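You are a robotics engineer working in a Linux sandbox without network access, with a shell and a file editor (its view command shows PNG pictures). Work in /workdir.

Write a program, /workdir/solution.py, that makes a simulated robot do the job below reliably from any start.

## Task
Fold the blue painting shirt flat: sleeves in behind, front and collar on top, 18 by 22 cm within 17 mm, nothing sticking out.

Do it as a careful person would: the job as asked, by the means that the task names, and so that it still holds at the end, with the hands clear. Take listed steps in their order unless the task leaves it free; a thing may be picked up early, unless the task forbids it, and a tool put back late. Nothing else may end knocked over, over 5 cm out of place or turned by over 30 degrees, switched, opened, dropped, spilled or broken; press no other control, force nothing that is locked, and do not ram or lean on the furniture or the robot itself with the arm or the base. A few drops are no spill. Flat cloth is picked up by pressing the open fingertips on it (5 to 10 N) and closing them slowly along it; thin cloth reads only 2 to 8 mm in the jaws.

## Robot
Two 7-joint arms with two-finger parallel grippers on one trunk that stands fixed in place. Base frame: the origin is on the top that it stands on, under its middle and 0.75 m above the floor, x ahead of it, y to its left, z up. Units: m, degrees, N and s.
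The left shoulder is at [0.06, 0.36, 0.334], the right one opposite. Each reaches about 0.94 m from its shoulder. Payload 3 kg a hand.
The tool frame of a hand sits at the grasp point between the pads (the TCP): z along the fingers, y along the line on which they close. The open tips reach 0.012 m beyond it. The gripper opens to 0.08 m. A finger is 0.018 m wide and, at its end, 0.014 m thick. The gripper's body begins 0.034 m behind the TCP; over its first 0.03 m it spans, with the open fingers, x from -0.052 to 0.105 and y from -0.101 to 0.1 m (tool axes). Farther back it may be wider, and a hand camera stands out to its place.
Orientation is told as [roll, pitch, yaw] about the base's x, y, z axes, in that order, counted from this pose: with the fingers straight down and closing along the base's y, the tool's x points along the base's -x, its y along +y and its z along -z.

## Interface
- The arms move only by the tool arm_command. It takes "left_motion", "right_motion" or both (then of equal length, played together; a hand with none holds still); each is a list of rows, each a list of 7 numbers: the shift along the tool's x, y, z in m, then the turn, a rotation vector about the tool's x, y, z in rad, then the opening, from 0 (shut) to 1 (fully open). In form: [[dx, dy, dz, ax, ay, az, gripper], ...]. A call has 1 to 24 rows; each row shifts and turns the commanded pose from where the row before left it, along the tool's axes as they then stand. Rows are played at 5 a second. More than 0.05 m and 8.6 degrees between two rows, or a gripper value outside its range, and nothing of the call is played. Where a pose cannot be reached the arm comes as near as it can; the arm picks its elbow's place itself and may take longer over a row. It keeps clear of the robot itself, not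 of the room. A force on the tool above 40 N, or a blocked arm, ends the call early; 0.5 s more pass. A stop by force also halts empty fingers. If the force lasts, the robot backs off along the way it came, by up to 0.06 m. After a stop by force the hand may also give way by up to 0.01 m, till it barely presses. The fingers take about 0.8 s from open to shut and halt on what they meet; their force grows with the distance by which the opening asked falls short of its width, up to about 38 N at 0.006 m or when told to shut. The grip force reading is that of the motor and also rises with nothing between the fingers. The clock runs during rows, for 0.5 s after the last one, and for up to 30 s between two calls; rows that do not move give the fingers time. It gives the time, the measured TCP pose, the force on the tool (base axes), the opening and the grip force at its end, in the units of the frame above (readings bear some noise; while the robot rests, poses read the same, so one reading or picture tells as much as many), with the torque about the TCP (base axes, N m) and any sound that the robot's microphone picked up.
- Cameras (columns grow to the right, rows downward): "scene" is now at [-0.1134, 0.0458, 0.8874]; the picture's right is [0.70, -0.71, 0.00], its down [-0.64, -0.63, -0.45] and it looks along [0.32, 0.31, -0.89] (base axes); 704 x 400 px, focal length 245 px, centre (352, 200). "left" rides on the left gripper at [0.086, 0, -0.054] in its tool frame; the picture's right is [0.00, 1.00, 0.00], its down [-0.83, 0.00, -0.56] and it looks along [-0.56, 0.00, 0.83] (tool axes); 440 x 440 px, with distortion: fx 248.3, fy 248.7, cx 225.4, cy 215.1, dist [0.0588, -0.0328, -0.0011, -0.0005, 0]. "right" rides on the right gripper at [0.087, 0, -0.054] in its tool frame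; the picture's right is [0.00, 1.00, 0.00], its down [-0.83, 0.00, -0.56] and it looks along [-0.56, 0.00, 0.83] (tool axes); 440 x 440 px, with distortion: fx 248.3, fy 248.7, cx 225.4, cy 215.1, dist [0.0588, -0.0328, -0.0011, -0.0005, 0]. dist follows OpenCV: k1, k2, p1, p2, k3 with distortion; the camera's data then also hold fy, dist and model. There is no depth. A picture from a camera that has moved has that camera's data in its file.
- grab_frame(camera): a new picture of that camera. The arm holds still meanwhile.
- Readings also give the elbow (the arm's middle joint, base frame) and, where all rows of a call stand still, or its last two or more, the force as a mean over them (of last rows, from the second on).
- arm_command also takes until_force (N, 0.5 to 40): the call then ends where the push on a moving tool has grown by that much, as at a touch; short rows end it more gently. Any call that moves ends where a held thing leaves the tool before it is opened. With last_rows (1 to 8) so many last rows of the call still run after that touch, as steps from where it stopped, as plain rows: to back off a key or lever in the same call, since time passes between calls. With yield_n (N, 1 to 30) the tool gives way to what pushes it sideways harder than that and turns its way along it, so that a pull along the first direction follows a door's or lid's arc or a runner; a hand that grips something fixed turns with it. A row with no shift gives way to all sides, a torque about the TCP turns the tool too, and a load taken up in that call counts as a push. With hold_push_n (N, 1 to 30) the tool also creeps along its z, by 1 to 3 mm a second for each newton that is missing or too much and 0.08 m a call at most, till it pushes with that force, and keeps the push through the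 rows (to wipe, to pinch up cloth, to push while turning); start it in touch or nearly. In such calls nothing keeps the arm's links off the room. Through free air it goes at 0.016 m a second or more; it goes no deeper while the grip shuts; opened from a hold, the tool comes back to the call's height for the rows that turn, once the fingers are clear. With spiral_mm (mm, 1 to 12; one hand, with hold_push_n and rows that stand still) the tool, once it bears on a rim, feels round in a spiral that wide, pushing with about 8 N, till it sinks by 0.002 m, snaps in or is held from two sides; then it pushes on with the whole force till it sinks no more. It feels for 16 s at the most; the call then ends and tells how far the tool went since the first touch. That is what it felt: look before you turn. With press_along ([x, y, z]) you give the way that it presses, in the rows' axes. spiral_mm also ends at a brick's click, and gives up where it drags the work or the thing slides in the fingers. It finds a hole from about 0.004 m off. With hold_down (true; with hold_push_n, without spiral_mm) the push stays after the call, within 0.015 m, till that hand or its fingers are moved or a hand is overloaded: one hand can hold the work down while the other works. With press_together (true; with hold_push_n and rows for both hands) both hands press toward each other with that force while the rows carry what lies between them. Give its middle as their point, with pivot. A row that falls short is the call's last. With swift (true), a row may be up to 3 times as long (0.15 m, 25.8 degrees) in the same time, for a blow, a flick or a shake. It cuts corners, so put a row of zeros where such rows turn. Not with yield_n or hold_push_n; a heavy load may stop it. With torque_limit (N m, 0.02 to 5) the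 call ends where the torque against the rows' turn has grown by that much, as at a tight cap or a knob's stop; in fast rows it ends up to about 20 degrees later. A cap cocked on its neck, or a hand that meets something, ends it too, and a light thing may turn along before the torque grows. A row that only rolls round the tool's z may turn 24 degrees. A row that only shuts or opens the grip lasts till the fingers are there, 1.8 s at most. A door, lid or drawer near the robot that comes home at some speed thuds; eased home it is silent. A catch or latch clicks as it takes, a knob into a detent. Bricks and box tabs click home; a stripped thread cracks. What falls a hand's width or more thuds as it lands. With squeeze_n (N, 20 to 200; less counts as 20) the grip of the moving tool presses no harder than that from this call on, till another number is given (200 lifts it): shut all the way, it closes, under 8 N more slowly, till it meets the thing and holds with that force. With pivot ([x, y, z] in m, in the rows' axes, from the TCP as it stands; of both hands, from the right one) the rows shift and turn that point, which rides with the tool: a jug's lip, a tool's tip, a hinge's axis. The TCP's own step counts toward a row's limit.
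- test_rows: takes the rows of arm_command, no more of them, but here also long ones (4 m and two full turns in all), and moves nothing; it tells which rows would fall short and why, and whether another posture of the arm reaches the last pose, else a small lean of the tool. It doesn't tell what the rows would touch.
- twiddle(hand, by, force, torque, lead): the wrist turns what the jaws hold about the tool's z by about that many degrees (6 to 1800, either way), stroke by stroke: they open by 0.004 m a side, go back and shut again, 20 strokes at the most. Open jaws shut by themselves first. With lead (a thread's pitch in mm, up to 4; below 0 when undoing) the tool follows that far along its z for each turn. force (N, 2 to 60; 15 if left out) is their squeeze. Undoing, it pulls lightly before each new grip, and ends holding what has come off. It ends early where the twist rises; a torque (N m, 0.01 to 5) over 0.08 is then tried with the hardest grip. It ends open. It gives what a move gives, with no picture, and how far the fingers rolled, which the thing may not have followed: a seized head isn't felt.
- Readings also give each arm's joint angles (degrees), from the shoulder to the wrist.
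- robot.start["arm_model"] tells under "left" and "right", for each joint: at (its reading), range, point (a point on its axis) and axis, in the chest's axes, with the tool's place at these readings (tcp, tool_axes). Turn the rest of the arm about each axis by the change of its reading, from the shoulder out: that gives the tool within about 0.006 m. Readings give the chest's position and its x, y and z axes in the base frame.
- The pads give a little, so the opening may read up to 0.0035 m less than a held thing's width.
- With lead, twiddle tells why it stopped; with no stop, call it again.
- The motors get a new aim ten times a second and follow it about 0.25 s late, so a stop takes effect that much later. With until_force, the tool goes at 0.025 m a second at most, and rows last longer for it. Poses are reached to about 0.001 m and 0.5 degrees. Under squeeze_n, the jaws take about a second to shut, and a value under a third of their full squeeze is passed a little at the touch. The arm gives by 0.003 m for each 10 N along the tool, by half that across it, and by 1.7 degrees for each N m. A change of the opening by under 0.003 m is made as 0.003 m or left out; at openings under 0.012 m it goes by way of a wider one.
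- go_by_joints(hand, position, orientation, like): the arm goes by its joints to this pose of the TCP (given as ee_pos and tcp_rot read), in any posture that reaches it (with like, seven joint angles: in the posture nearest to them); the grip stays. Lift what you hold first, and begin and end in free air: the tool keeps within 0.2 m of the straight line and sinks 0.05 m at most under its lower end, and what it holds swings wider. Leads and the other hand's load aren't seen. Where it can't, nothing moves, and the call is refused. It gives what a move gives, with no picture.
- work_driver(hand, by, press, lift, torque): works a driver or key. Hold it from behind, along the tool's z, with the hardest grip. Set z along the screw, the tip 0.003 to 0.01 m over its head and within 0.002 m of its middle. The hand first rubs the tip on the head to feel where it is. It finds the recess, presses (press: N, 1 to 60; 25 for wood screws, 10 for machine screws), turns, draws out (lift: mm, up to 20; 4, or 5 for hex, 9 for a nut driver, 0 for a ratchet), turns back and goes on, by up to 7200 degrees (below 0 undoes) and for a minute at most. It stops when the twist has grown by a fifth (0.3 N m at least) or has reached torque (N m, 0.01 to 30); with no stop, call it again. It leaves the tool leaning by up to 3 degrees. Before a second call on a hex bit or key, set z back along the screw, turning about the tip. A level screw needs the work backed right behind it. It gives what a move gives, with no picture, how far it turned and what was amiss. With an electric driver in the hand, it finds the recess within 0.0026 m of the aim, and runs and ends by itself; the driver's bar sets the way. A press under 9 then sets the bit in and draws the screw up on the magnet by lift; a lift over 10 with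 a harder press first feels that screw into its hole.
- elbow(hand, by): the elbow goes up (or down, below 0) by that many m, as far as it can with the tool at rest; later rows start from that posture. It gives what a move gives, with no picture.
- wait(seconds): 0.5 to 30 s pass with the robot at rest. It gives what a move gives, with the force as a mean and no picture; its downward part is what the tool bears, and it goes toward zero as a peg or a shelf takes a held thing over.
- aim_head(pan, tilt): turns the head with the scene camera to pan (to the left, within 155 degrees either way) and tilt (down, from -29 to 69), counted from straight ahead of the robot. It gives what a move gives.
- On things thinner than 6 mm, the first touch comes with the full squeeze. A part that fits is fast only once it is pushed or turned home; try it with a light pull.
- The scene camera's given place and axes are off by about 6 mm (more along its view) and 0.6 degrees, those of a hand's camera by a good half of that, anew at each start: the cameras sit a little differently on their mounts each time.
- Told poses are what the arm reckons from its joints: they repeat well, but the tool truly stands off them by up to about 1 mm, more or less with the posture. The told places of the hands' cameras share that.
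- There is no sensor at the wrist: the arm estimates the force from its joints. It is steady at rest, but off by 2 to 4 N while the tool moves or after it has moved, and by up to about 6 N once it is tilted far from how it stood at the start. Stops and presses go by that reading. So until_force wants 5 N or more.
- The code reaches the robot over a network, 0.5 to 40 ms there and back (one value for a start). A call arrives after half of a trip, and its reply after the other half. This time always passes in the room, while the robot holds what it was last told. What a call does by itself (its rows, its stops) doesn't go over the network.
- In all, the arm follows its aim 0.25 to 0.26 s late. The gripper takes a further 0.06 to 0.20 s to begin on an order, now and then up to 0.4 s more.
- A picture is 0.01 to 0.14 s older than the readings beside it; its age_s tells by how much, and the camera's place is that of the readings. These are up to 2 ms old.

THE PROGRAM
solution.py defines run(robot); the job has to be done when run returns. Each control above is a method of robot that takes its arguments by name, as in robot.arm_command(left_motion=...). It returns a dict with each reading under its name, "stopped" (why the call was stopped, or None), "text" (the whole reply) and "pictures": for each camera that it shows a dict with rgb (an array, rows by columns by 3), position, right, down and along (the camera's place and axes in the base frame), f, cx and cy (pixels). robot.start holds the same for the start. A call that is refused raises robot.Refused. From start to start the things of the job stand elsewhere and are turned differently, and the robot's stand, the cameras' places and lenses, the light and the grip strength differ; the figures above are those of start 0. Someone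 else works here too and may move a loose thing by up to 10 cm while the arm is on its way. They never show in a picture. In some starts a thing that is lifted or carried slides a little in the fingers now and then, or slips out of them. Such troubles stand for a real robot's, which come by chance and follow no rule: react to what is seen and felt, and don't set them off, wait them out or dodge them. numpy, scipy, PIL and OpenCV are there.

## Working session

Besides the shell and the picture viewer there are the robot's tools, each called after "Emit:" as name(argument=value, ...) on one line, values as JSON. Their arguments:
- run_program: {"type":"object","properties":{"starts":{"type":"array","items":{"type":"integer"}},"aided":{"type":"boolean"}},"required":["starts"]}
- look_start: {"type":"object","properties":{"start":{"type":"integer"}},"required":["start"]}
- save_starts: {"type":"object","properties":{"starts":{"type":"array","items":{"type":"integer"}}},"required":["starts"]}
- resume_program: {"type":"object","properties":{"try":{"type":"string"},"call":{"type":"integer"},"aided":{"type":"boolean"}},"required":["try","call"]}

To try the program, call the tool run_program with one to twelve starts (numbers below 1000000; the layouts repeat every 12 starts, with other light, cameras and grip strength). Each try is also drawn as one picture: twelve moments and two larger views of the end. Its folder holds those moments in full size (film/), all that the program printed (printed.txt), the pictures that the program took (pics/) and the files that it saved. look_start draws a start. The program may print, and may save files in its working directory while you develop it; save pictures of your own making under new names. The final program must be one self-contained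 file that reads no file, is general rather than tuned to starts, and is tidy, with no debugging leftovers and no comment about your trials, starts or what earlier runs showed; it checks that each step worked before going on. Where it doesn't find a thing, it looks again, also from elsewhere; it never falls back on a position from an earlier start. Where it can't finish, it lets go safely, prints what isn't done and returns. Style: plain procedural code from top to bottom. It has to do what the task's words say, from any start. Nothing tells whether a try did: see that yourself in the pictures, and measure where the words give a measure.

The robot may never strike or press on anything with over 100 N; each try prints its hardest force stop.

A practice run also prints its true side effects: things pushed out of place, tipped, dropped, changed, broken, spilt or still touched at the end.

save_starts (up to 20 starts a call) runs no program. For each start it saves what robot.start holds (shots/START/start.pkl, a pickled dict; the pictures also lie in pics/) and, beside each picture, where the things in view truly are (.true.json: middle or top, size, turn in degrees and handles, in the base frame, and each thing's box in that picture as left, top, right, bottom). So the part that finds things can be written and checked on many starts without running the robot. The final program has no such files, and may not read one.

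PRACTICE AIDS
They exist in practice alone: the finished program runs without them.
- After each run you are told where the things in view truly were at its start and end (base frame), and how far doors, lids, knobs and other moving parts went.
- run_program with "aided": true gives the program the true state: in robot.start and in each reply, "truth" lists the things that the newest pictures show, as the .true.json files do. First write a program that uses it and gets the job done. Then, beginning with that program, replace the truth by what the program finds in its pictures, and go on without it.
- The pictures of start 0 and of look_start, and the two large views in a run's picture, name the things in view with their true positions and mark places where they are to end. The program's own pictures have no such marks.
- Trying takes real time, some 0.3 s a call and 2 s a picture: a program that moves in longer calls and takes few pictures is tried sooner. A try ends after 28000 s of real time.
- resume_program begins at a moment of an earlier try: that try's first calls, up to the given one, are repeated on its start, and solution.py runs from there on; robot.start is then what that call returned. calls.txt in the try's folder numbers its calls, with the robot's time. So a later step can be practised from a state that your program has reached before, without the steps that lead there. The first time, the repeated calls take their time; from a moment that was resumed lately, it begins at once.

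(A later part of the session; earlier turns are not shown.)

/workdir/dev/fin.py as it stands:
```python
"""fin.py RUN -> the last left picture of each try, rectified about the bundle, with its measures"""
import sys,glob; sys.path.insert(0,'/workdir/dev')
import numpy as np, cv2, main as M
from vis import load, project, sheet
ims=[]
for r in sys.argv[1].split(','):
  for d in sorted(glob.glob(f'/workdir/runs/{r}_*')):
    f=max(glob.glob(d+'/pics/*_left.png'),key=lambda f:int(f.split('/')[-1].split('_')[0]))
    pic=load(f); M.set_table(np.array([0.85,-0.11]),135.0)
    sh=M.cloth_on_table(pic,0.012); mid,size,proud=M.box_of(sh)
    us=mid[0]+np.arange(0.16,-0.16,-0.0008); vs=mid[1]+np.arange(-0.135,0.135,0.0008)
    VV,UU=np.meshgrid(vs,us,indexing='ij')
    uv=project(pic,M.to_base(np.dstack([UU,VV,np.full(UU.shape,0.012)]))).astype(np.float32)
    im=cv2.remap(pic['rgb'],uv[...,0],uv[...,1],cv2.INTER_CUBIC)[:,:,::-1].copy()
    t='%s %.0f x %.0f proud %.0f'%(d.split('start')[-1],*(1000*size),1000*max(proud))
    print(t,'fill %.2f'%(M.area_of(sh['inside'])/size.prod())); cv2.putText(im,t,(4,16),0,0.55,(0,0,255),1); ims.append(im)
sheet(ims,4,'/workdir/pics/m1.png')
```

```bash
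cd /workdir && md5sum solution.py dev/main.py && python dev/fin.py 051
```

```text
04538d72ec715e2db359e4126e81c7fd  solution.py
04538d72ec715e2db359e4126e81c7fd  dev/main.py
360 180 x 219 proud 3 fill 0.85
361 181 x 216 proud 4 fill 0.78
362 176 x 221 proud 3 fill 0.82
363 175 x 216 proud 4 fill 0.80
364 175 x 212 proud 3 fill 0.78
365 182 x 222 proud 2 fill 0.83
366 184 x 230 proud 6 fill 0.83
367 185 x 228 proud 4 fill 0.84
368 170 x 215 proud 3 fill 0.80
369 180 x 220 proud 4 fill 0.78
370 177 x 224 proud 3 fill 0.82
371 188 x 224 proud 6 fill 0.81
```

View /workdir/pics/m1.png

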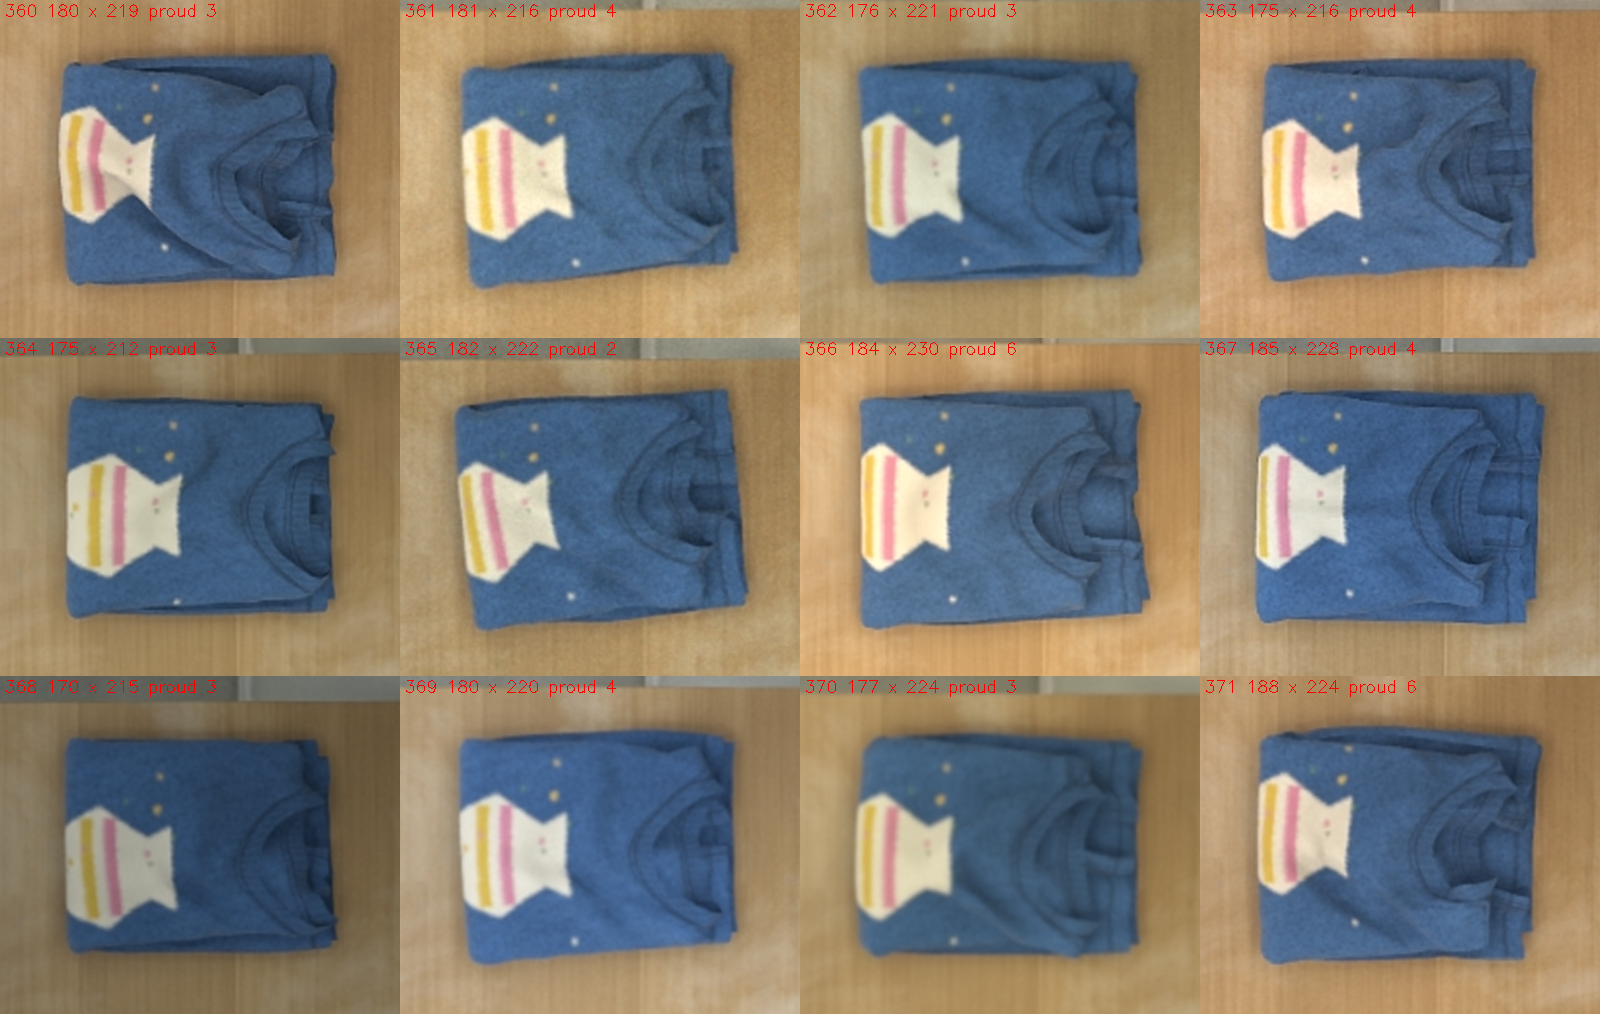

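```bash
cd /workdir && cat dev/fin.py && cat dev/seq.py && ls && ls -d */ && ls tries* 2>/dev/null | tail -20
```

```text
"""fin.py RUN -> the last left picture of each try, rectified about the bundle, with its measures"""
import sys,glob; sys.path.insert(0,'/workdir/dev')
import numpy as np, cv2, main as M
from vis import load, project, sheet
ims=[]
for r in sys.argv[1].split(','):
  for d in sorted(glob.glob(f'/workdir/runs/{r}_*')):
    f=max(glob.glob(d+'/pics/*_left.png'),key=lambda f:int(f.split('/')[-1].split('_')[0]))
    pic=load(f); M.set_table(np.array([0.85,-0.11]),135.0)
    sh=M.cloth_on_table(pic,0.012); mid,size,proud=M.box_of(sh)
    us=mid[0]+np.arange(0.16,-0.16,-0.0008); vs=mid[1]+np.arange(-0.135,0.135,0.0008)
    VV,UU=np.meshgrid(vs,us,indexing='ij')
    uv=project(pic,M.to_base(np.dstack([UU,VV,np.full(UU.shape,0.012)]))).astype(np.float32)
    im=cv2.remap(pic['rgb'],uv[...,0],uv[...,1],cv2.INTER_CUBIC)[:,:,::-1].copy()
    t='%s %.0f x %.0f proud %.0f'%(d.split('start')[-1],*(1000*size),1000*max(proud))
    print(t,'fill %.2f'%(M.area_of(sh['inside'])/size.prod())); cv2.putText(im,t,(4,16),0,0.55,(0,0,255),1); ims.append(im)
sheet(ims,4,'/workdir/pics/m1.png')
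"""seq.py RUN starts slice -> left pictures from above, rectified in a table frame found from the try's own pictures"""
import sys,glob; sys.path.insert(0,'/workdir/dev')
import numpy as np, cv2, main as M
from vis import load, project, sheet
def pics(d,cam): return sorted([f for f in glob.glob(d+'/pics/*_%s.png'%cam) if not f.split('/')[-1].startswith('000')],key=lambda f:int(f.split('/')[-1].split('_')[0]))
def table(d):
    M.set_table(np.zeros(2),180.0); M.set_table(*M.table_in(load(pics(d,'left')[0])))
def view(f,box=(0.04,0.58,-0.02,0.40),res=0.0011,z=0.003):
    pic=load(f); us=np.arange(box[1],box[0],-res); vs=np.arange(box[2],box[3],res)
    VV,UU=np.meshgrid(vs,us,indexing='ij')
    uv=project(pic,M.to_base(np.dstack([UU,VV,np.full(UU.shape,z)]))).astype(np.float32)
    im=cv2.remap(pic['rgb'],uv[...,0],uv[...,1],cv2.INTER_CUBIC)[:,:,::-1].copy()
    for u in np.arange(0,0.7,0.1):
        for v in np.arange(0,0.5,0.1): cv2.drawMarker(im,(int(round((box[1]-u)/res)),int(round((v-box[2])/res))),(0,0,255),cv2.MARKER_CROSS,6,1)
    cv2.putText(im,f.split('/')[-3]+' '+f.split('/')[-1][:-4],(4,14),0,0.45,(0,0,255),1); return im
if __name__=='__main__':
    ims=[]
    for s in sys.argv[2].split(','):
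        d=f'/workdir/runs/{sys.argv[1]}_start{s}'; table(d); print(s,M.state['corner'][:2].tolist(),M.state['heading'])
        ims+=[view(f,(0.04,0.58,-0.02,0.36),0.0011) for f in eval('pics(d,"left")['+sys.argv[3]+']')]
    sheet(ims,3,'/workdir/pics/m1.png')
dev
log.txt
pics
runs
shots
solution.py
start0
dev/
pics/
runs/
shots/
start0/
```

```bash
cd /workdir && ls runs/051_start360 runs/051_start360/film && for s in 360 362 365 368 371; do echo == $s; cat runs/051_start$s/printed.txt; done; grep -n -i "stop" runs/051_start368/calls.txt | head -20; python dev/seq.py 051 368 0:12
```

```text
runs/051_start360:
calls.txt
film
film.png
pics
printed.txt
solution.py

runs/051_start360/film:
00_0s.png
01_16s.png
02_36s.png
03_60s.png
04_74s.png
05_85s.png
06_104s.png
07_119s.png
08_150s.png
09_181s.png
10_205s.png
11_237s.png
== 360
The shirt is folded.
== 362
Trying again: the near side could not be picked up
The shirt is folded.
== 365
The shirt is folded.
== 368
The shirt is folded.
== 371
Trying again: the near side could not be picked up
Trying again: the shoulders could not be picked up
The shirt is folded.
368 [0.7403335860209553, -0.10319784043226315] 135.02853853875718
```

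View /workdir/pics/m1.png

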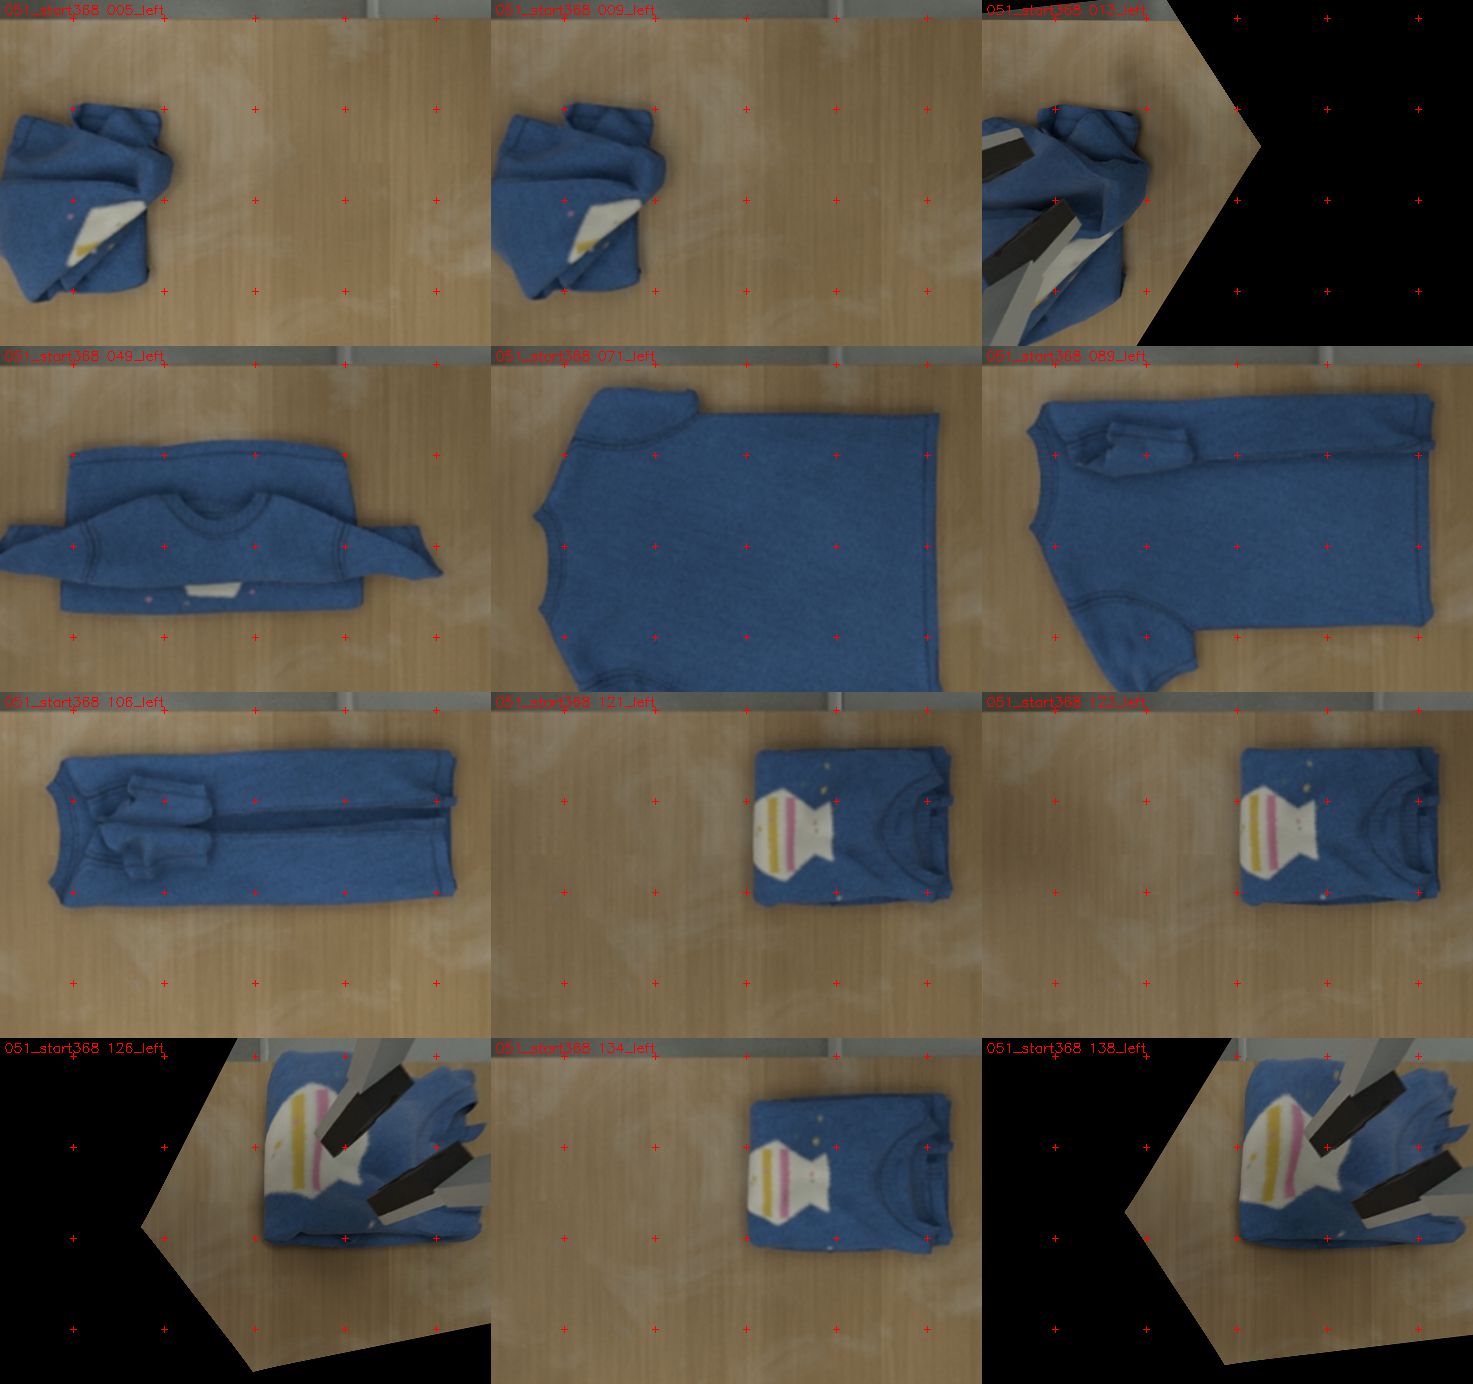

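```bash
cd /workdir && wc solution.py && sed -n 1,330p solution.py
```

```text
  912  5114 40964 solution.py
"""Spread a crumpled shirt out on the table, face down, and fold it to 18 by 22 cm.

The shirt is held up by its sleeves, regrasped at the hem and laid out flat. Then its sides
are folded in and its shoulders are taken over to the hem, which brings front and collar on top.

Places are given in the table's frame, from its far corner: u runs away from the wall,
v away from the free edge, z up. Headings are degrees from u toward v.
A hand's pose is [u, v, z, heading, lean, roll, opening]: the heading is where its camera
stands out, lean tips the wrist away from the camera, roll tips it toward heading + 90.
"""
from contextlib import suppress

import cv2
import numpy as np
from scipy.spatial.transform import Rotation

FOLDED_SIZE, TOLERANCE = np.array([0.18, 0.22]), 0.017
SHIRT_WIDTH, SHIRT_LENGTH, SHIRT_SPAN = 0.32, 0.44, 0.52
STRIP_WIDTH = 0.17

HEAP, FLAT, ONE_SIDE_IN, BOTH_SIDES_IN, FOLDED = range(5)
MOST_STEPS, TIME_LIMIT = 60, 3000

HANDS = ("left", "right")
SHOULDER = {"left": (0.06, 0.36), "right": (0.06, -0.36)}
SHOULDER_HEIGHT, UPPER_ARM, FOREARM, WRIST_OFFSET, HAND_LENGTH = 0.334, 0.3266, 0.3928, 0.088, 0.207
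YAW_RANGE = {"left": (-205, 85), "right": (-85, 205)}
PARK = {"left": (0.37, 0.36, 0.42, -30), "right": (0.30, -0.32, 0.45, 45)}
FULL_OPENING = 0.08
TIP_OPENING, TIP_INSET = 0.024, 0.009
EDGE_OPENING, EDGE_INSET = 0.030, 0.013

CAMERA_IN_TOOL = np.array([0.086, 0.0, -0.054])
CAMERA_LEAN = 34.0
FINGER_ROW = 283
PIXEL = 0.001
OUTLINE_BLUR = 0.002
WOOD_BLUENESS = -0.25

state = {}


# ---------------------------------------------------------------- frames

def require(condition, complaint):
    if not condition:
        raise RuntimeError(complaint)


def time_is_left():
    return state["reading"]["clock"] < TIME_LIMIT


def unit(heading):
    return np.array([np.cos(np.radians(heading)), np.sin(np.radians(heading))])


def heading_of(vector):
    return float(np.degrees(np.arctan2(vector[1], vector[0])))


def normalised(vector):
    return vector / max(np.linalg.norm(vector), 1e-9)


def set_table(corner, heading):
    state["corner"] = np.append(corner, 0.0)
    state["heading"] = heading
    state["axes"] = Rotation.from_euler("z", heading, degrees=True).as_matrix()


def to_base(point):
    return state["corner"] + np.asarray(point) @ state["axes"].T


def to_table(point):
    point = np.asarray(point, float)
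    size = len(point)
    return (point - state["corner"][:size]) @ state["axes"][:size, :size]


def yaw_of(heading):
    return heading + state["heading"] - 180.0


def heading_for(yaw):
    return yaw - state["heading"] + 180.0


def tool_axes(pose):
    angles = [pose[5], pose[4], yaw_of(pose[3])]
    return Rotation.from_euler("xyz", angles, degrees=True).as_matrix() @ np.diag([-1.0, 1.0, -1.0])


def pose_at(place, z, heading, opening=0.0, lean=0.0, roll=0.0):
    return np.array([place[0], place[1], z, heading, lean, roll, opening], float)


def pose_now(hand):
    roll, lean, yaw = state["reading"][hand + "_tcp_rot"]
    lowest = np.mean(YAW_RANGE[hand]) - 180.0
    yaw = (yaw - lowest) % 360.0 + lowest
    place = to_table(state["reading"][hand + "_ee_pos"])
    return pose_at(place, place[2], heading_for(yaw), state["opening"][hand], lean, roll)


def changed(pose, place=None, z=None, opening=None):
    pose = pose.copy()
    for index, value in ((slice(0, 2), place), (2, z), (6, opening)):
        if value is not None:
            pose[index] = value
    return pose


def park_pose(hand):
    x, y, z, yaw = PARK[hand]
    return pose_at(to_table([x, y]), z, heading_for(yaw), FULL_OPENING)


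def pair(middle, z, span, across, leans=(0.0, 0.0)):
    """Poses of both hands about a middle, the left one toward the heading across, cameras outward."""
    return {hand: pose_at(middle + span / 2 * unit(heading), z, heading, lean=lean)
            for hand, heading, lean in zip(HANDS, (across, across + 180.0), leans)}


def through(*pairs):
    return {hand: [poses[hand] for poses in pairs] for hand in HANDS}


def span_now():
    return np.linalg.norm(pose_now("left")[:3] - pose_now("right")[:3])


# ---------------------------------------------------------------- moving

def command(rows, **options):
    """Plays rows, given for each hand, and returns why they were stopped, or None."""
    motions = {hand + "_motion": np.array(rows[hand], float).tolist() for hand in rows}
    state["reading"] = state["robot"].arm_command(**motions, **options)
    for hand in rows:
        state["opening"][hand] = rows[hand][-1][6] * FULL_OPENING
    return state["reading"]["stopped"]


def row_between(start, end):
    axes = tool_axes(start)
    shift = axes.T @ (to_base(end[:3]) - to_base(start[:3]))
    turn = Rotation.from_matrix(axes.T @ tool_axes(end)).as_rotvec()
    return [*shift, *turn, min(max(end[6] / FULL_OPENING, 0.0), 1.0)]


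def rows_through(ways, step, rest=0):
    """Rows that lead each hand through its list of poses, all hands in time with each other."""
    poses = {hand: [pose_now(hand)] for hand in ways}
    for aims in zip(*ways.values()):
        changes = {hand: aim - poses[hand][-1] for hand, aim in zip(ways, aims)}
        count = max(max(np.linalg.norm(change[:3]) / step, (np.linalg.norm(change[3:5]) + abs(change[5])) / 7.5)
                    for change in changes.values())
        count = max(1, int(np.ceil(count)))
        for hand, aim in zip(ways, aims):
            poses[hand] += [changed(aim - changes[hand] * left / count, opening=aim[6])
                            for left in reversed(range(count))]
    for way in poses.values():
        way += way[-1:] * rest
    return {hand: [row_between(a, b) for a, b in zip(way, way[1:])] for hand, way in poses.items()}


def shortfall(poses):
    return max(np.linalg.norm(pose_now(hand)[:3] - pose[:3]) for hand, pose in poses.items())


def is_at(hand, pose):
    return shortfall({hand: pose}) < 0.005 and np.abs(pose - pose_now(hand))[3:6].max() < 2


def move(ways, step=0.047, rest=0, leeway=0.025):
    """Moves the hands through their poses and makes sure that they arrive."""
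    rows = rows_through(ways, step, rest)
    for first in range(0, len(next(iter(rows.values()))), 24):
        stopped = command({hand: rows[hand][first:first + 24] for hand in rows})
        require(not stopped, "a move was stopped: %s" % stopped)
    require(shortfall({hand: way[-1] for hand, way in ways.items()}) < leeway, "a hand fell short of its aim")


def wrist_from_shoulder(hand, pose):
    return to_base(pose[:3]) - HAND_LENGTH * tool_axes(pose)[:, 2] - (*SHOULDER[hand], SHOULDER_HEIGHT)


def angle_between(first, second, opposite):
    """A triangle's angle, from the sides beside it and the one opposite."""
    return np.degrees(np.arccos(np.clip((first ** 2 + second ** 2 - opposite ** 2) / (2 * first * second), -1, 1)))


def plain_posture(hand, pose):
    """Joint angles for about this pose: elbow up, a little to the side that spares the first joint's end stop."""
    wrist = wrist_from_shoulder(hand, pose)
    side, twist = (1, 5.0) if hand == "right" else (-1, 14.0)
    azimuth = heading_of(wrist)
    reach = np.array([np.linalg.norm(wrist[:2]) - WRIST_OFFSET, wrist[2]])
    shoulder = 75.4 - heading_of(reach) - angle_between(UPPER_ARM, np.linalg.norm(reach), FOREARM)
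    elbow = min(206.7 - angle_between(UPPER_ARM, FOREARM, np.linalg.norm(reach)), 173.0)
    return [side * azimuth - twist, shoulder, twist, elbow, 0.0, 180.0 - shoulder - elbow,
            side * (azimuth - yaw_of(pose[3]))]


def swing(hand, pose):
    """Takes a hand to a pose in free air by its joints, which leaves the arm in its plain posture."""
    state["reading"] = state["robot"].go_by_joints(
        hand=hand, position=to_base(pose[:3]).tolist(),
        orientation=[pose[5], pose[4], (yaw_of(pose[3]) + 180) % 360 - 180], like=plain_posture(hand, pose))
    require(shortfall({hand: pose}) < 0.025, "a hand fell short of its aim")


def in_free_air(hand, pose):
    """The nearest pose that is clear of the cloth, the wall and the trunk."""
    if pose[2] > 0.2:
        return changed(pose, place=(max(pose[0], 0.22), pose[1]))
    place = np.clip(pose[:2], (0.22, -0.1), (0.44, 0.25 if hand == "right" else 0.35))
    return pose_at(place, max(pose[2], 0.15), pose[3], pose[6])


def approach(hand, pose):
    """Takes an empty hand through free air to near a pose, if need be from above and its own side."""
    now, aim = pose_now(hand), in_free_air(hand, pose)
    if not is_at(hand, in_free_air(hand, now)):
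        move({hand: [changed(now, z=max(now[2], 0.08)), in_free_air(hand, now)]}, leeway=0.06)
    if is_at(hand, aim):
        return
    try:
        swing(hand, aim)
    except state["robot"].Refused:
        aside = 0.06 * normalised(to_table(SHOULDER[hand]) - aim[:2])
        swing(hand, changed(aim, place=aim[:2] + aside, z=aim[2] + 0.14))
        move({hand: [aim]})


def go_to(hand, pose):
    if not is_at(hand, pose):
        approach(hand, pose)
    if not is_at(hand, pose):
        move({hand: [pose]})


# ---------------------------------------------------------------- holding cloth

def holds(hand):
    return state["opening"][hand] == 0.0 and 0.0007 < state["reading"][hand + "_grip_width"] < 0.016


def has_caught(hand):
    """Whether fingers that have just shut hold cloth; with no force they may halt a little apart on nothing."""
    width, force = (state["reading"][hand + name] for name in ("_grip_width", "_grip_force"))
    return holds(hand) and (force > 3 or width > 0.0018)


def carry(ways, step=0.035, rest=0):
    """Moves hands that hold the shirt and makes sure that they still do."""
    move(ways, step, rest)
    require(all(holds(hand) for hand in ways), "the shirt slipped out of the fingers")


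def let_go(*hands):
    """Opens the hands and draws them straight up."""
    opened = {hand: changed(pose_now(hand), opening=0.03) for hand in hands}
    move({hand: [pose, pose, changed(pose, z=pose[2] + 0.03), changed(pose, z=pose[2] + 0.07)]
          for hand, pose in opened.items()})


def pinch(poses):
    """Presses the open fingertips on the cloth at these poses and shuts them along it; tells whether all hold."""
    move({hand: [changed(pose, z=0.06), changed(pose, z=pose[2] + 0.014)] for hand, pose in poses.items()})
    command(rows_through({hand: [changed(pose, z=0.011)] for hand, pose in poses.items()}, 0.005), until_force=6)
    shutting = {hand: [[0, 0, 0, 0, 0, 0, opening / FULL_OPENING]
                       for opening in (pose[6], *np.linspace(pose[6], 0.0125, 5), *[0.0] * 5)]
                for hand, pose in poses.items()}
    if command(shutting, hold_push_n=7):
        command({hand: rows[-5:] for hand, rows in shutting.items()}, hold_push_n=7)
    if all(has_caught(hand) for hand in poses):
        return True
    let_go(*poses)
    return False


def put_down():
    """Opens the hands; what hangs from them is first laid down well inside the table's edges."""
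    shut = [hand for hand in HANDS if state["opening"][hand] == 0.0]
    bearers = [hand for hand in shut if holds(hand) and pose_now(hand)[2] > 0.13][:1]
    others = [hand for hand in shut if hand not in bearers]
    if others:
        let_go(*others)
    for bearer in bearers:
        other = HANDS[1 - HANDS.index(bearer)]
        approach(other, park_pose(other))
        now = pose_now(bearer)
        move({bearer: [pose_at((0.24, 0.17), now[2], now[3]), pose_at((0.42, 0.19), 0.07, now[3])]})
        let_go(bearer)


def hand_fits(hand, pose):
    """Whether the hand keeps clear of the wall, the mast and the arms' feet, within its reach."""
    rim = [(x, y, z) for x in (-0.04, 0.035) for y in (-0.101, 0.0, 0.101) for z in (-0.035, -0.1)]
    rim += [(0.105, y, z) for y in (-0.025, 0.025) for z in (-0.035, -0.08)]
    rim += [(*(0.065 * unit(angle)), -0.2) for angle in range(0, 360, 45)]
    rim = (to_base(pose[:3]) + np.array(rim) @ tool_axes(pose).T)[:, :2]
    return (YAW_RANGE[hand][0] <= yaw_of(pose[3]) <= YAW_RANGE[hand][1]
            and min(to_table(point)[0] for point in rim) > 0.015
            and np.linalg.norm(rim, axis=1).min() > 0.07
            and all(np.linalg.norm(rim - foot, axis=1).min() > 0.11 for foot in SHOULDER.values())
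            and np.linalg.norm(wrist_from_shoulder(hand, pose)[:2]) > 0.32)


def tip_pose(hand, place, heading):
    """The pose for a pinch at this place that fits, with its heading nearest to the one wished, or None."""
    for turn in sorted(range(-180, 180, 15), key=abs):
        for lean in (0, 15, 30):
            for lap in (0, -360, 360):
                pose = pose_at(place, 0.02, heading + turn + lap, TIP_OPENING, lean)
                if hand_fits(hand, pose):
                    return pose
    return None


# ---------------------------------------------------------------- seeing

def picture(camera):
    return state["robot"].grab_frame(camera=camera)["pictures"][camera]


def blueness(shot):
    """How blue each pixel is; the camera's colour cast is told by the table's wood and taken out."""
```

```bash
cd /workdir && sed -n 330,660p solution.py
```

```text
    """How blue each pixel is; the camera's colour cast is told by the table's wood and taken out."""
    rgb = cv2.GaussianBlur(np.asarray(shot["rgb"], np.float32), (0, 0), 0.7) + 6.0
    blue = np.log(rgb[..., 2] / rgb[..., 0]) / 2
    wood = np.median(blue[blue < np.percentile(blue, 5) + 0.1])
    return np.tanh(blue - float(wood) + WOOD_BLUENESS)


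def sample(shot, points):
    """The picture's blueness at these base points, and where it shows them."""
    rays = points - shot["position"]
    depth = rays @ shot["along"]
    x, y = (rays @ shot[axis] / np.maximum(depth, 1e-3) for axis in ("right", "down"))
    rows, columns = shot["rgb"].shape[:2]
    if "dist" in shot:
        k1, k2, p1, p2, k3 = shot["dist"]
        r2 = np.minimum(x * x + y * y, 2.0)
        bulge = 1 + r2 * (k1 + r2 * (k2 + r2 * k3))
        x, y = (x * bulge + 2 * p1 * x * y + p2 * (r2 + 2 * x * x),
                y * bulge + 2 * p2 * x * y + p1 * (r2 + 2 * y * y))
        rows = FINGER_ROW
    column = (shot["cx"] + shot["f"] * x).astype(np.float32)
    row = (shot["cy"] + shot.get("fy", shot["f"]) * y).astype(np.float32)
    seen = (depth > 0.02) & (column > 0) & (column < columns - 1) & (row > 0) & (row < rows - 1)
    return cv2.remap(blueness(shot), column, row, cv2.INTER_LINEAR), seen


def grid(low, high):
    first, second = (np.arange(a, b, PIXEL) for a, b in zip(low, high))
    return np.stack(np.meshgrid(first, second, indexing="ij"), axis=-1)


def largest_patch(mask):
    count, labels, stats, _ = cv2.connectedComponentsWithStats(mask.astype(np.uint8))
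    return labels == 1 + np.argmax(stats[1:, cv2.CC_STAT_AREA]) if count > 1 else mask


def area_of(places):
    return len(places) * PIXEL ** 2


def area_within(places, low, high):
    return area_of(places[((places > low) & (places < high)).all(axis=1)])


def cloth_in(shot, places, points):
    """The shirt in a picture, on a grid of places that lie at these base points, or None.

    It is given by the places inside it, those on its outline and the pale ones in its hull, which show its print.
    """
    blue, seen = sample(shot, points)
    sure = cv2.morphologyEx(((blue > 0.17) & seen).astype(np.uint8), cv2.MORPH_OPEN, np.ones((4, 4), np.uint8))
    near = cv2.dilate(sure, np.ones((11, 11), np.uint8)) > 0
    mask = largest_patch(near & seen & (blue > 0.06))
    if area_of(places[mask]) < 0.0003:
        return None
    contour = max(cv2.findContours(mask.astype(np.uint8), cv2.RETR_EXTERNAL, cv2.CHAIN_APPROX_NONE)[0], key=len)
    filled, hull = (cv2.drawContours(np.zeros(mask.shape, np.uint8), [line], 0, 1, cv2.FILLED) > 0
                    for line in (contour, cv2.convexHull(contour)))
    rim = contour[:, 0, 1], contour[:, 0, 0]
    cut = cv2.dilate((~seen).astype(np.uint8), np.ones((5, 5), np.uint8))[rim] > 0
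    if cut.sum() > len(cut) - 20:
        return None
    return {"inside": places[filled], "outline": places[rim][~cut], "pale": places[hull & (blue < 0.03)],
            "whole": cut.sum() < 15}


def cloth_on_table(shot, z=0.003):
    places = grid((-0.01, -0.15), (0.78, 0.62))
    return cloth_in(shot, places, to_base(np.dstack([places, np.full(places.shape[:2], z)])))


def cloth_between_hands():
    """The hanging shirt, by distance from the right hand and depth under the hands."""
    start, end = (to_base(pose_now(hand)[:3]) for hand in ("right", "left"))
    places = grid((-0.15, -0.04), (span_now() + 0.15, start[2]))
    points = start + places[..., :1] * normalised(end - start) - places[..., 1:] * np.array([0.0, 0.0, 1.0])
    shirt = cloth_in(picture("scene"), places, points)
    require(shirt, "the shirt is not to be seen between the hands")
    return dict(shirt, span=span_now(), depth=shirt["outline"][:, 1].max())


def view_pose(place, height):
    """The pose in which a hand's camera looks straight down from over this place."""
    pose = pose_at(place, height, 90.0, FULL_OPENING, CAMERA_LEAN)
    pose[:3] -= state["axes"].T @ tool_axes(pose) @ CAMERA_IN_TOOL
    return pose


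def fit_line(points):
    """A point on the line that most of these points follow, and its direction."""
    require(len(points) > 1, "an edge is not to be seen")
    line = cv2.fitLine(points.astype(np.float32) / PIXEL, cv2.DIST_HUBER, 1.0, 0.01, 0.001).ravel().astype(float)
    return line[2:] * PIXEL, line[:2]


def table_in(shot):
    """The table's far corner and the heading of u in the base frame, or None."""
    places = grid((0.2, -0.45), (0.9, 0.4))
    blue, seen = sample(shot, np.dstack([places, np.zeros(places.shape[:2])]))
    wood = (blue < -0.15) & seen
    wood = largest_patch(cv2.morphologyEx(wood.astype(np.uint8), cv2.MORPH_OPEN, np.ones((5, 5), np.uint8)))
    columns = np.flatnonzero(wood.any(axis=0))
    if len(columns) < 300:
        return None
    rows = wood.shape[0] - 1 - np.argmax(wood[::-1, columns], axis=0)
    ahead = np.minimum(rows + 6, wood.shape[0] - 1)
    rim = places[rows, columns][seen[ahead, columns] & (blue[ahead, columns] < 0.1)]
    offsets = rim[:, 1] - rim[np.argmax(rim[:, 0]), 1] if len(rim) else np.zeros(0)
    sides = [rim[(offsets * sign > 0.01) & (offsets * sign < 0.27)] for sign in (1, -1)]
    if min(len(side) for side in sides) < 80:
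        return None
    (on_edge, along_edge), (on_wall, along_wall) = (fit_line(side) for side in sides)
    if abs(along_edge @ along_wall) > 0.08:
        return None
    reach = np.linalg.solve(np.column_stack([along_edge, -along_wall]), on_wall - on_edge)[0]
    return on_edge + reach * along_edge, heading_of(along_edge * np.sign(along_edge[1]))


def find_table():
    """Finds the table's corner with the head's camera, then more exactly with a hand's."""
    set_table(np.zeros(2), 180.0)
    move({hand: [park_pose(hand)] for hand in HANDS})
    for pan, tilt in ((0, 58), (-12, 50), (12, 66)):
        state["reading"] = state["robot"].aim_head(pan=pan, tilt=tilt)
        table = table_in(picture("scene"))
        if table:
            break
    require(table, "the table's corner is not to be seen")
    set_table(*table)
    go_to("left", view_pose((0.27, 0.06), 0.45))
    finer = table_in(picture("left"))
    if finer and np.linalg.norm(finer[0] - table[0]) < 0.035:
        set_table(*finer)


def draw_apart():
    """Takes empty hands up and away from each other if they stand side by side."""
    if span_now() > 0.22:
        return
    poses = {hand: pose_now(hand) for hand in HANDS}
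    apart = 0.055 * normalised(poses["left"][:2] - poses["right"][:2])
    move({hand: [changed(pose, z=max(pose[2], 0.08)), in_free_air(hand, changed(pose, place=pose[:2] + sign * apart))]
          for sign, (hand, pose) in zip((1, -1), poses.items())}, leeway=0.06)


def survey():
    """Looks at the whole shirt from above, with both hands empty."""
    draw_apart()
    approach("right", park_pose("right"))
    for place, height in (((0.34, 0.07), 0.48), ((0.34, -0.02), 0.58), ((0.42, 0.12), 0.58)):
        go_to("left", view_pose(place, height))
        shirt = cloth_on_table(picture("left"))
        if shirt and shirt["whole"]:
            break
    shirt = shirt or cloth_on_table(picture("scene"))
    require(shirt, "the shirt is not to be seen")
    return shirt


# ---------------------------------------------------------------- spreading the shirt out

def tip_toward(outline, direction):
    reach = outline @ direction
    return outline[reach > reach.max() - 0.001].mean(axis=0)


def take_tip(hand, shirt, tip, misses):
    """Pinches a tip of the shirt after a close look at it, deeper after each miss; tells whether the hand holds it."""
    inside = shirt["inside"]
    tip = shirt["outline"][np.argmin(np.linalg.norm(shirt["outline"] - tip, axis=1))]
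    outward = normalised(tip - inside[np.linalg.norm(inside - tip, axis=1) < 0.035].mean(axis=0))
    inset = (TIP_INSET + 0.005 * misses) * outward
    pose = tip_pose(hand, tip - inset, heading_of(outward))
    require(pose is not None, "a tip of the shirt is out of reach")
    go_to(hand, changed(pose, place=pose[:2] - 0.0012 * pose[4] * unit(pose[3]), z=0.10))
    close = cloth_on_table(picture(hand))
    near = close["outline"][np.linalg.norm(close["outline"] - tip, axis=1) < 0.035] if close else []
    if len(near) and np.linalg.norm(tip_toward(near, outward) - tip) < 0.025:
        return pinch({hand: changed(pose, place=tip_toward(near, outward) - inset)})
    # Either the shirt has been moved, or the tip stands off the table and the look from above holds good.
    return misses > 0 and pinch({hand: pose})


def tips_for_left_hand(shirt, wanted):
    """The corners of the shirt's hull within reach: first those that stand out most, or lie by a wanted place."""
    hull = cv2.convexHull((shirt["outline"] / PIXEL).astype(np.float32))
    tips = [tip for tip in cv2.approxPolyDP(hull, 6, True)[:, 0].astype(float) * PIXEL
            if tip[1] > 0.015 and np.linalg.norm(tip - pose_now("right")[:2]) > 0.15
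            and tip_pose("left", tip, 0.0) is not None]
    if wanted is None:
        return sorted(tips, key=lambda tip: -np.linalg.norm(tip - shirt["inside"].mean(axis=0)))
    return sorted(tips, key=lambda tip: np.linalg.norm(tip - wanted))


def take_first_tip(shirt, wanted):
    for attempt in range(6):
        tips = tips_for_left_hand(shirt, wanted)
        require(tips, "no tip of the shirt is within reach")
        if take_tip("left", shirt, tips[attempt // 3 % len(tips)], attempt % 3):
            return
        shirt = survey()
    raise RuntimeError("the shirt could not be picked up")


def trail_from_left_hand():
    """Lets the shirt hang from the left hand and lays it out in a line, far end first."""
    move({"right": [park_pose("right")]})
    now = pose_now("left")
    over = np.clip(now[:2], (0.2, 0.15), (0.42, 0.19))
    carry({"left": [changed(now, z=0.08), changed(now, place=over, z=0.45)]}, step=0.045)
    swing("left", pose_at((0.15, 0.19), 0.56, -20, lean=-18))
    carry({"left": [pose_at((0.16, 0.19), 0.53, -20, lean=-15), pose_at((0.54, 0.02), 0.11, -20, lean=15)]})


def take_far_end(view, heading):
    """Takes the end that lies farthest toward a heading with the right hand, while the left keeps its hold."""
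    for misses in range(3):
        go_to("right", view)
        shirt = cloth_on_table(picture("right"))
        require(shirt, "the shirt's far end is not to be seen")
        on_table = shirt["outline"][shirt["outline"][:, 1] > 0.012]
        require(len(on_table), "the shirt's far end hangs over the table's edge")
        tip = tip_toward(on_table, unit(heading))
        require(pose_now("left")[0] - tip[0] > 0.22, "the shirt's far end leaves no room between the arms")
        if take_tip("right", shirt, tip, misses):
            return
    raise RuntimeError("the shirt's far end could not be picked up")


def hold_up():
    """Holds the shirt up before the head's camera, taut between the hands, and tells how it hangs."""
    middle, across = to_table([0.35, -0.01]), heading_for(-90.0)
    raised = {hand: changed(pose_now(hand), z=max(pose_now(hand)[2], 0.11)) for hand in HANDS}
    carry(through(raised, pair(middle, 0.52, np.clip(span_now(), 0.24, 0.42), across)), step=0.04)
    command(rows_through(through(pair(middle, 0.52, SHIRT_SPAN, across)), 0.012), until_force=5)
    carry(through(pair(middle, 0.52, span_now() - 0.012, across)), rest=2)
    return cloth_between_hands()


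def hangs_by_sleeves(hanging):
    """Whether the lower half of the hanging shirt is as wide as its body, from top to bottom."""
    inside = hanging["inside"]
    rows = (inside[np.abs(inside[:, 1] - share * hanging["depth"]) < 0.002, 0] for share in (0.5, 0.65, 0.82))
    return all(len(row) and -0.04 < np.ptp(row) - SHIRT_WIDTH < 0.03 for row in rows)


def shows_front(hanging):
    middle = hanging["span"] / 2
    return area_within(hanging["pale"], (middle - 0.06, 0.04), (middle + 0.06, 0.22)) > 0.0008


def lay_out_lower_edge(hanging):
    """Lays the lowest part of the held shirt flat by the free edge, and the rest behind it."""
    span, depth = hanging["span"], np.clip(hanging["depth"], 0.22, 0.47)
    u, leans = 0.105 + max(span, 0.44) / 2, (20, 20)
    carry(through(pair((u, 0.05), depth + 0.05, span, 0, leans)), rest=2)
    carry(through(pair((u, 0.06), depth, span, 0, leans), pair((u, 0.10), depth - 0.02, span, 0, leans),
                  pair((u - 0.01, 0.20), depth - 0.13, max(span - 0.04, 0.23), 0, leans),
                  pair((u - 0.02, 0.21), 0.07, max(span - 0.1, 0.23), 0, (10, 10))))


def sags_by_right_hand(hanging):
    """Whether the shirt hangs lowest well away from the left hand, so that the right one has room to take that tip."""
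    return hanging["span"] > 0.43 and tip_toward(hanging["outline"], unit(90))[0] < hanging["span"] - 0.29


def front_strip(shirt):
    """The longest unbroken strip of cloth along the side toward the free edge, without a sleeve that lies by it."""
    offsets = shirt["outline"] - shirt["inside"].mean(axis=0)
    point, along = fit_line(shirt["outline"][(offsets[:, 1] < 0) & (np.abs(offsets[:, 0]) < 0.11)])
    across = heading_of(along * np.sign(along[0]))
    strip = shirt["inside"][(shirt["inside"] - point) @ unit(across + 90) < 0.02]
    strip = strip[np.argsort(strip[:, 0])]
    return max(np.split(strip, np.flatnonzero(np.diff(strip[:, 0]) > 0.004) + 1), key=len)


def open_hem(shirt):
    """The middle, width and heading of the edge that faces the table's free edge, or None if it is not like a hem."""
    left, right = (tip_toward(front_strip(shirt), unit(heading)) for heading in (-60, -120))
    width, across = np.linalg.norm(left - right), heading_of(left - right)
    if -0.05 < width - SHIRT_WIDTH < 0.02 and abs(across) < 20:
        return (left + right) / 2, width, across
    return None


def lay_out_hem(shirt):
    """Regrasps the shirt till it hangs by its sleeves with the front to the robot, and lays its hem out.

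    Held by a sleeve and the hem's opposite corner, the shirt's lowest tip is the other sleeve.
    Held by both sleeves with its back to the robot, the left hand has to take the right hand's sleeve.
    """
    wanted = None
    while time_is_left():
        take_first_tip(shirt, wanted)
        trail_from_left_hand()
        take_far_end(view_pose((0.22, 0.14), 0.30), 170)
        hanging = hold_up()
        lay_out_lower_edge(hanging)
        if not hangs_by_sleeves(hanging) and sags_by_right_hand(hanging):
            let_go("right")
            take_far_end(view_pose((0.24, 0.08), 0.32), -105)
            hanging = hold_up()
            lay_out_lower_edge(hanging)
        held = {hand: pose_now(hand)[:2] for hand in HANDS}
        let_go(*HANDS)
        shirt = survey()
        if not hangs_by_sleeves(hanging):
            wanted = tip_toward(shirt["outline"], unit(-90))
        elif shows_front(hanging) and open_hem(shirt):
            return shirt
        else:
            wanted = held["left" if shows_front(hanging) else "right"]
    raise RuntimeError("the sleeves were not found")


def take_hem(shirt):
    """Pinches both corners of the hem, deeper after each miss."""
    for inset in (0.008, 0.012, 0.016):
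        require(open_hem(shirt), "the hem does not lie open")
        middle, width, across = open_hem(shirt)
        middle = middle + inset * unit(across + 90)
        poses = {hand: changed(pose, opening=EDGE_OPENING)
                 for hand, pose in pair(middle, 0.014, width - 0.028, across, (12, 0)).items()}
        for hand in HANDS:
            approach(hand, poses[hand])
        if pinch(poses):
            return middle, across
        shirt = survey()
    raise RuntimeError("the hem could not be picked up")
```

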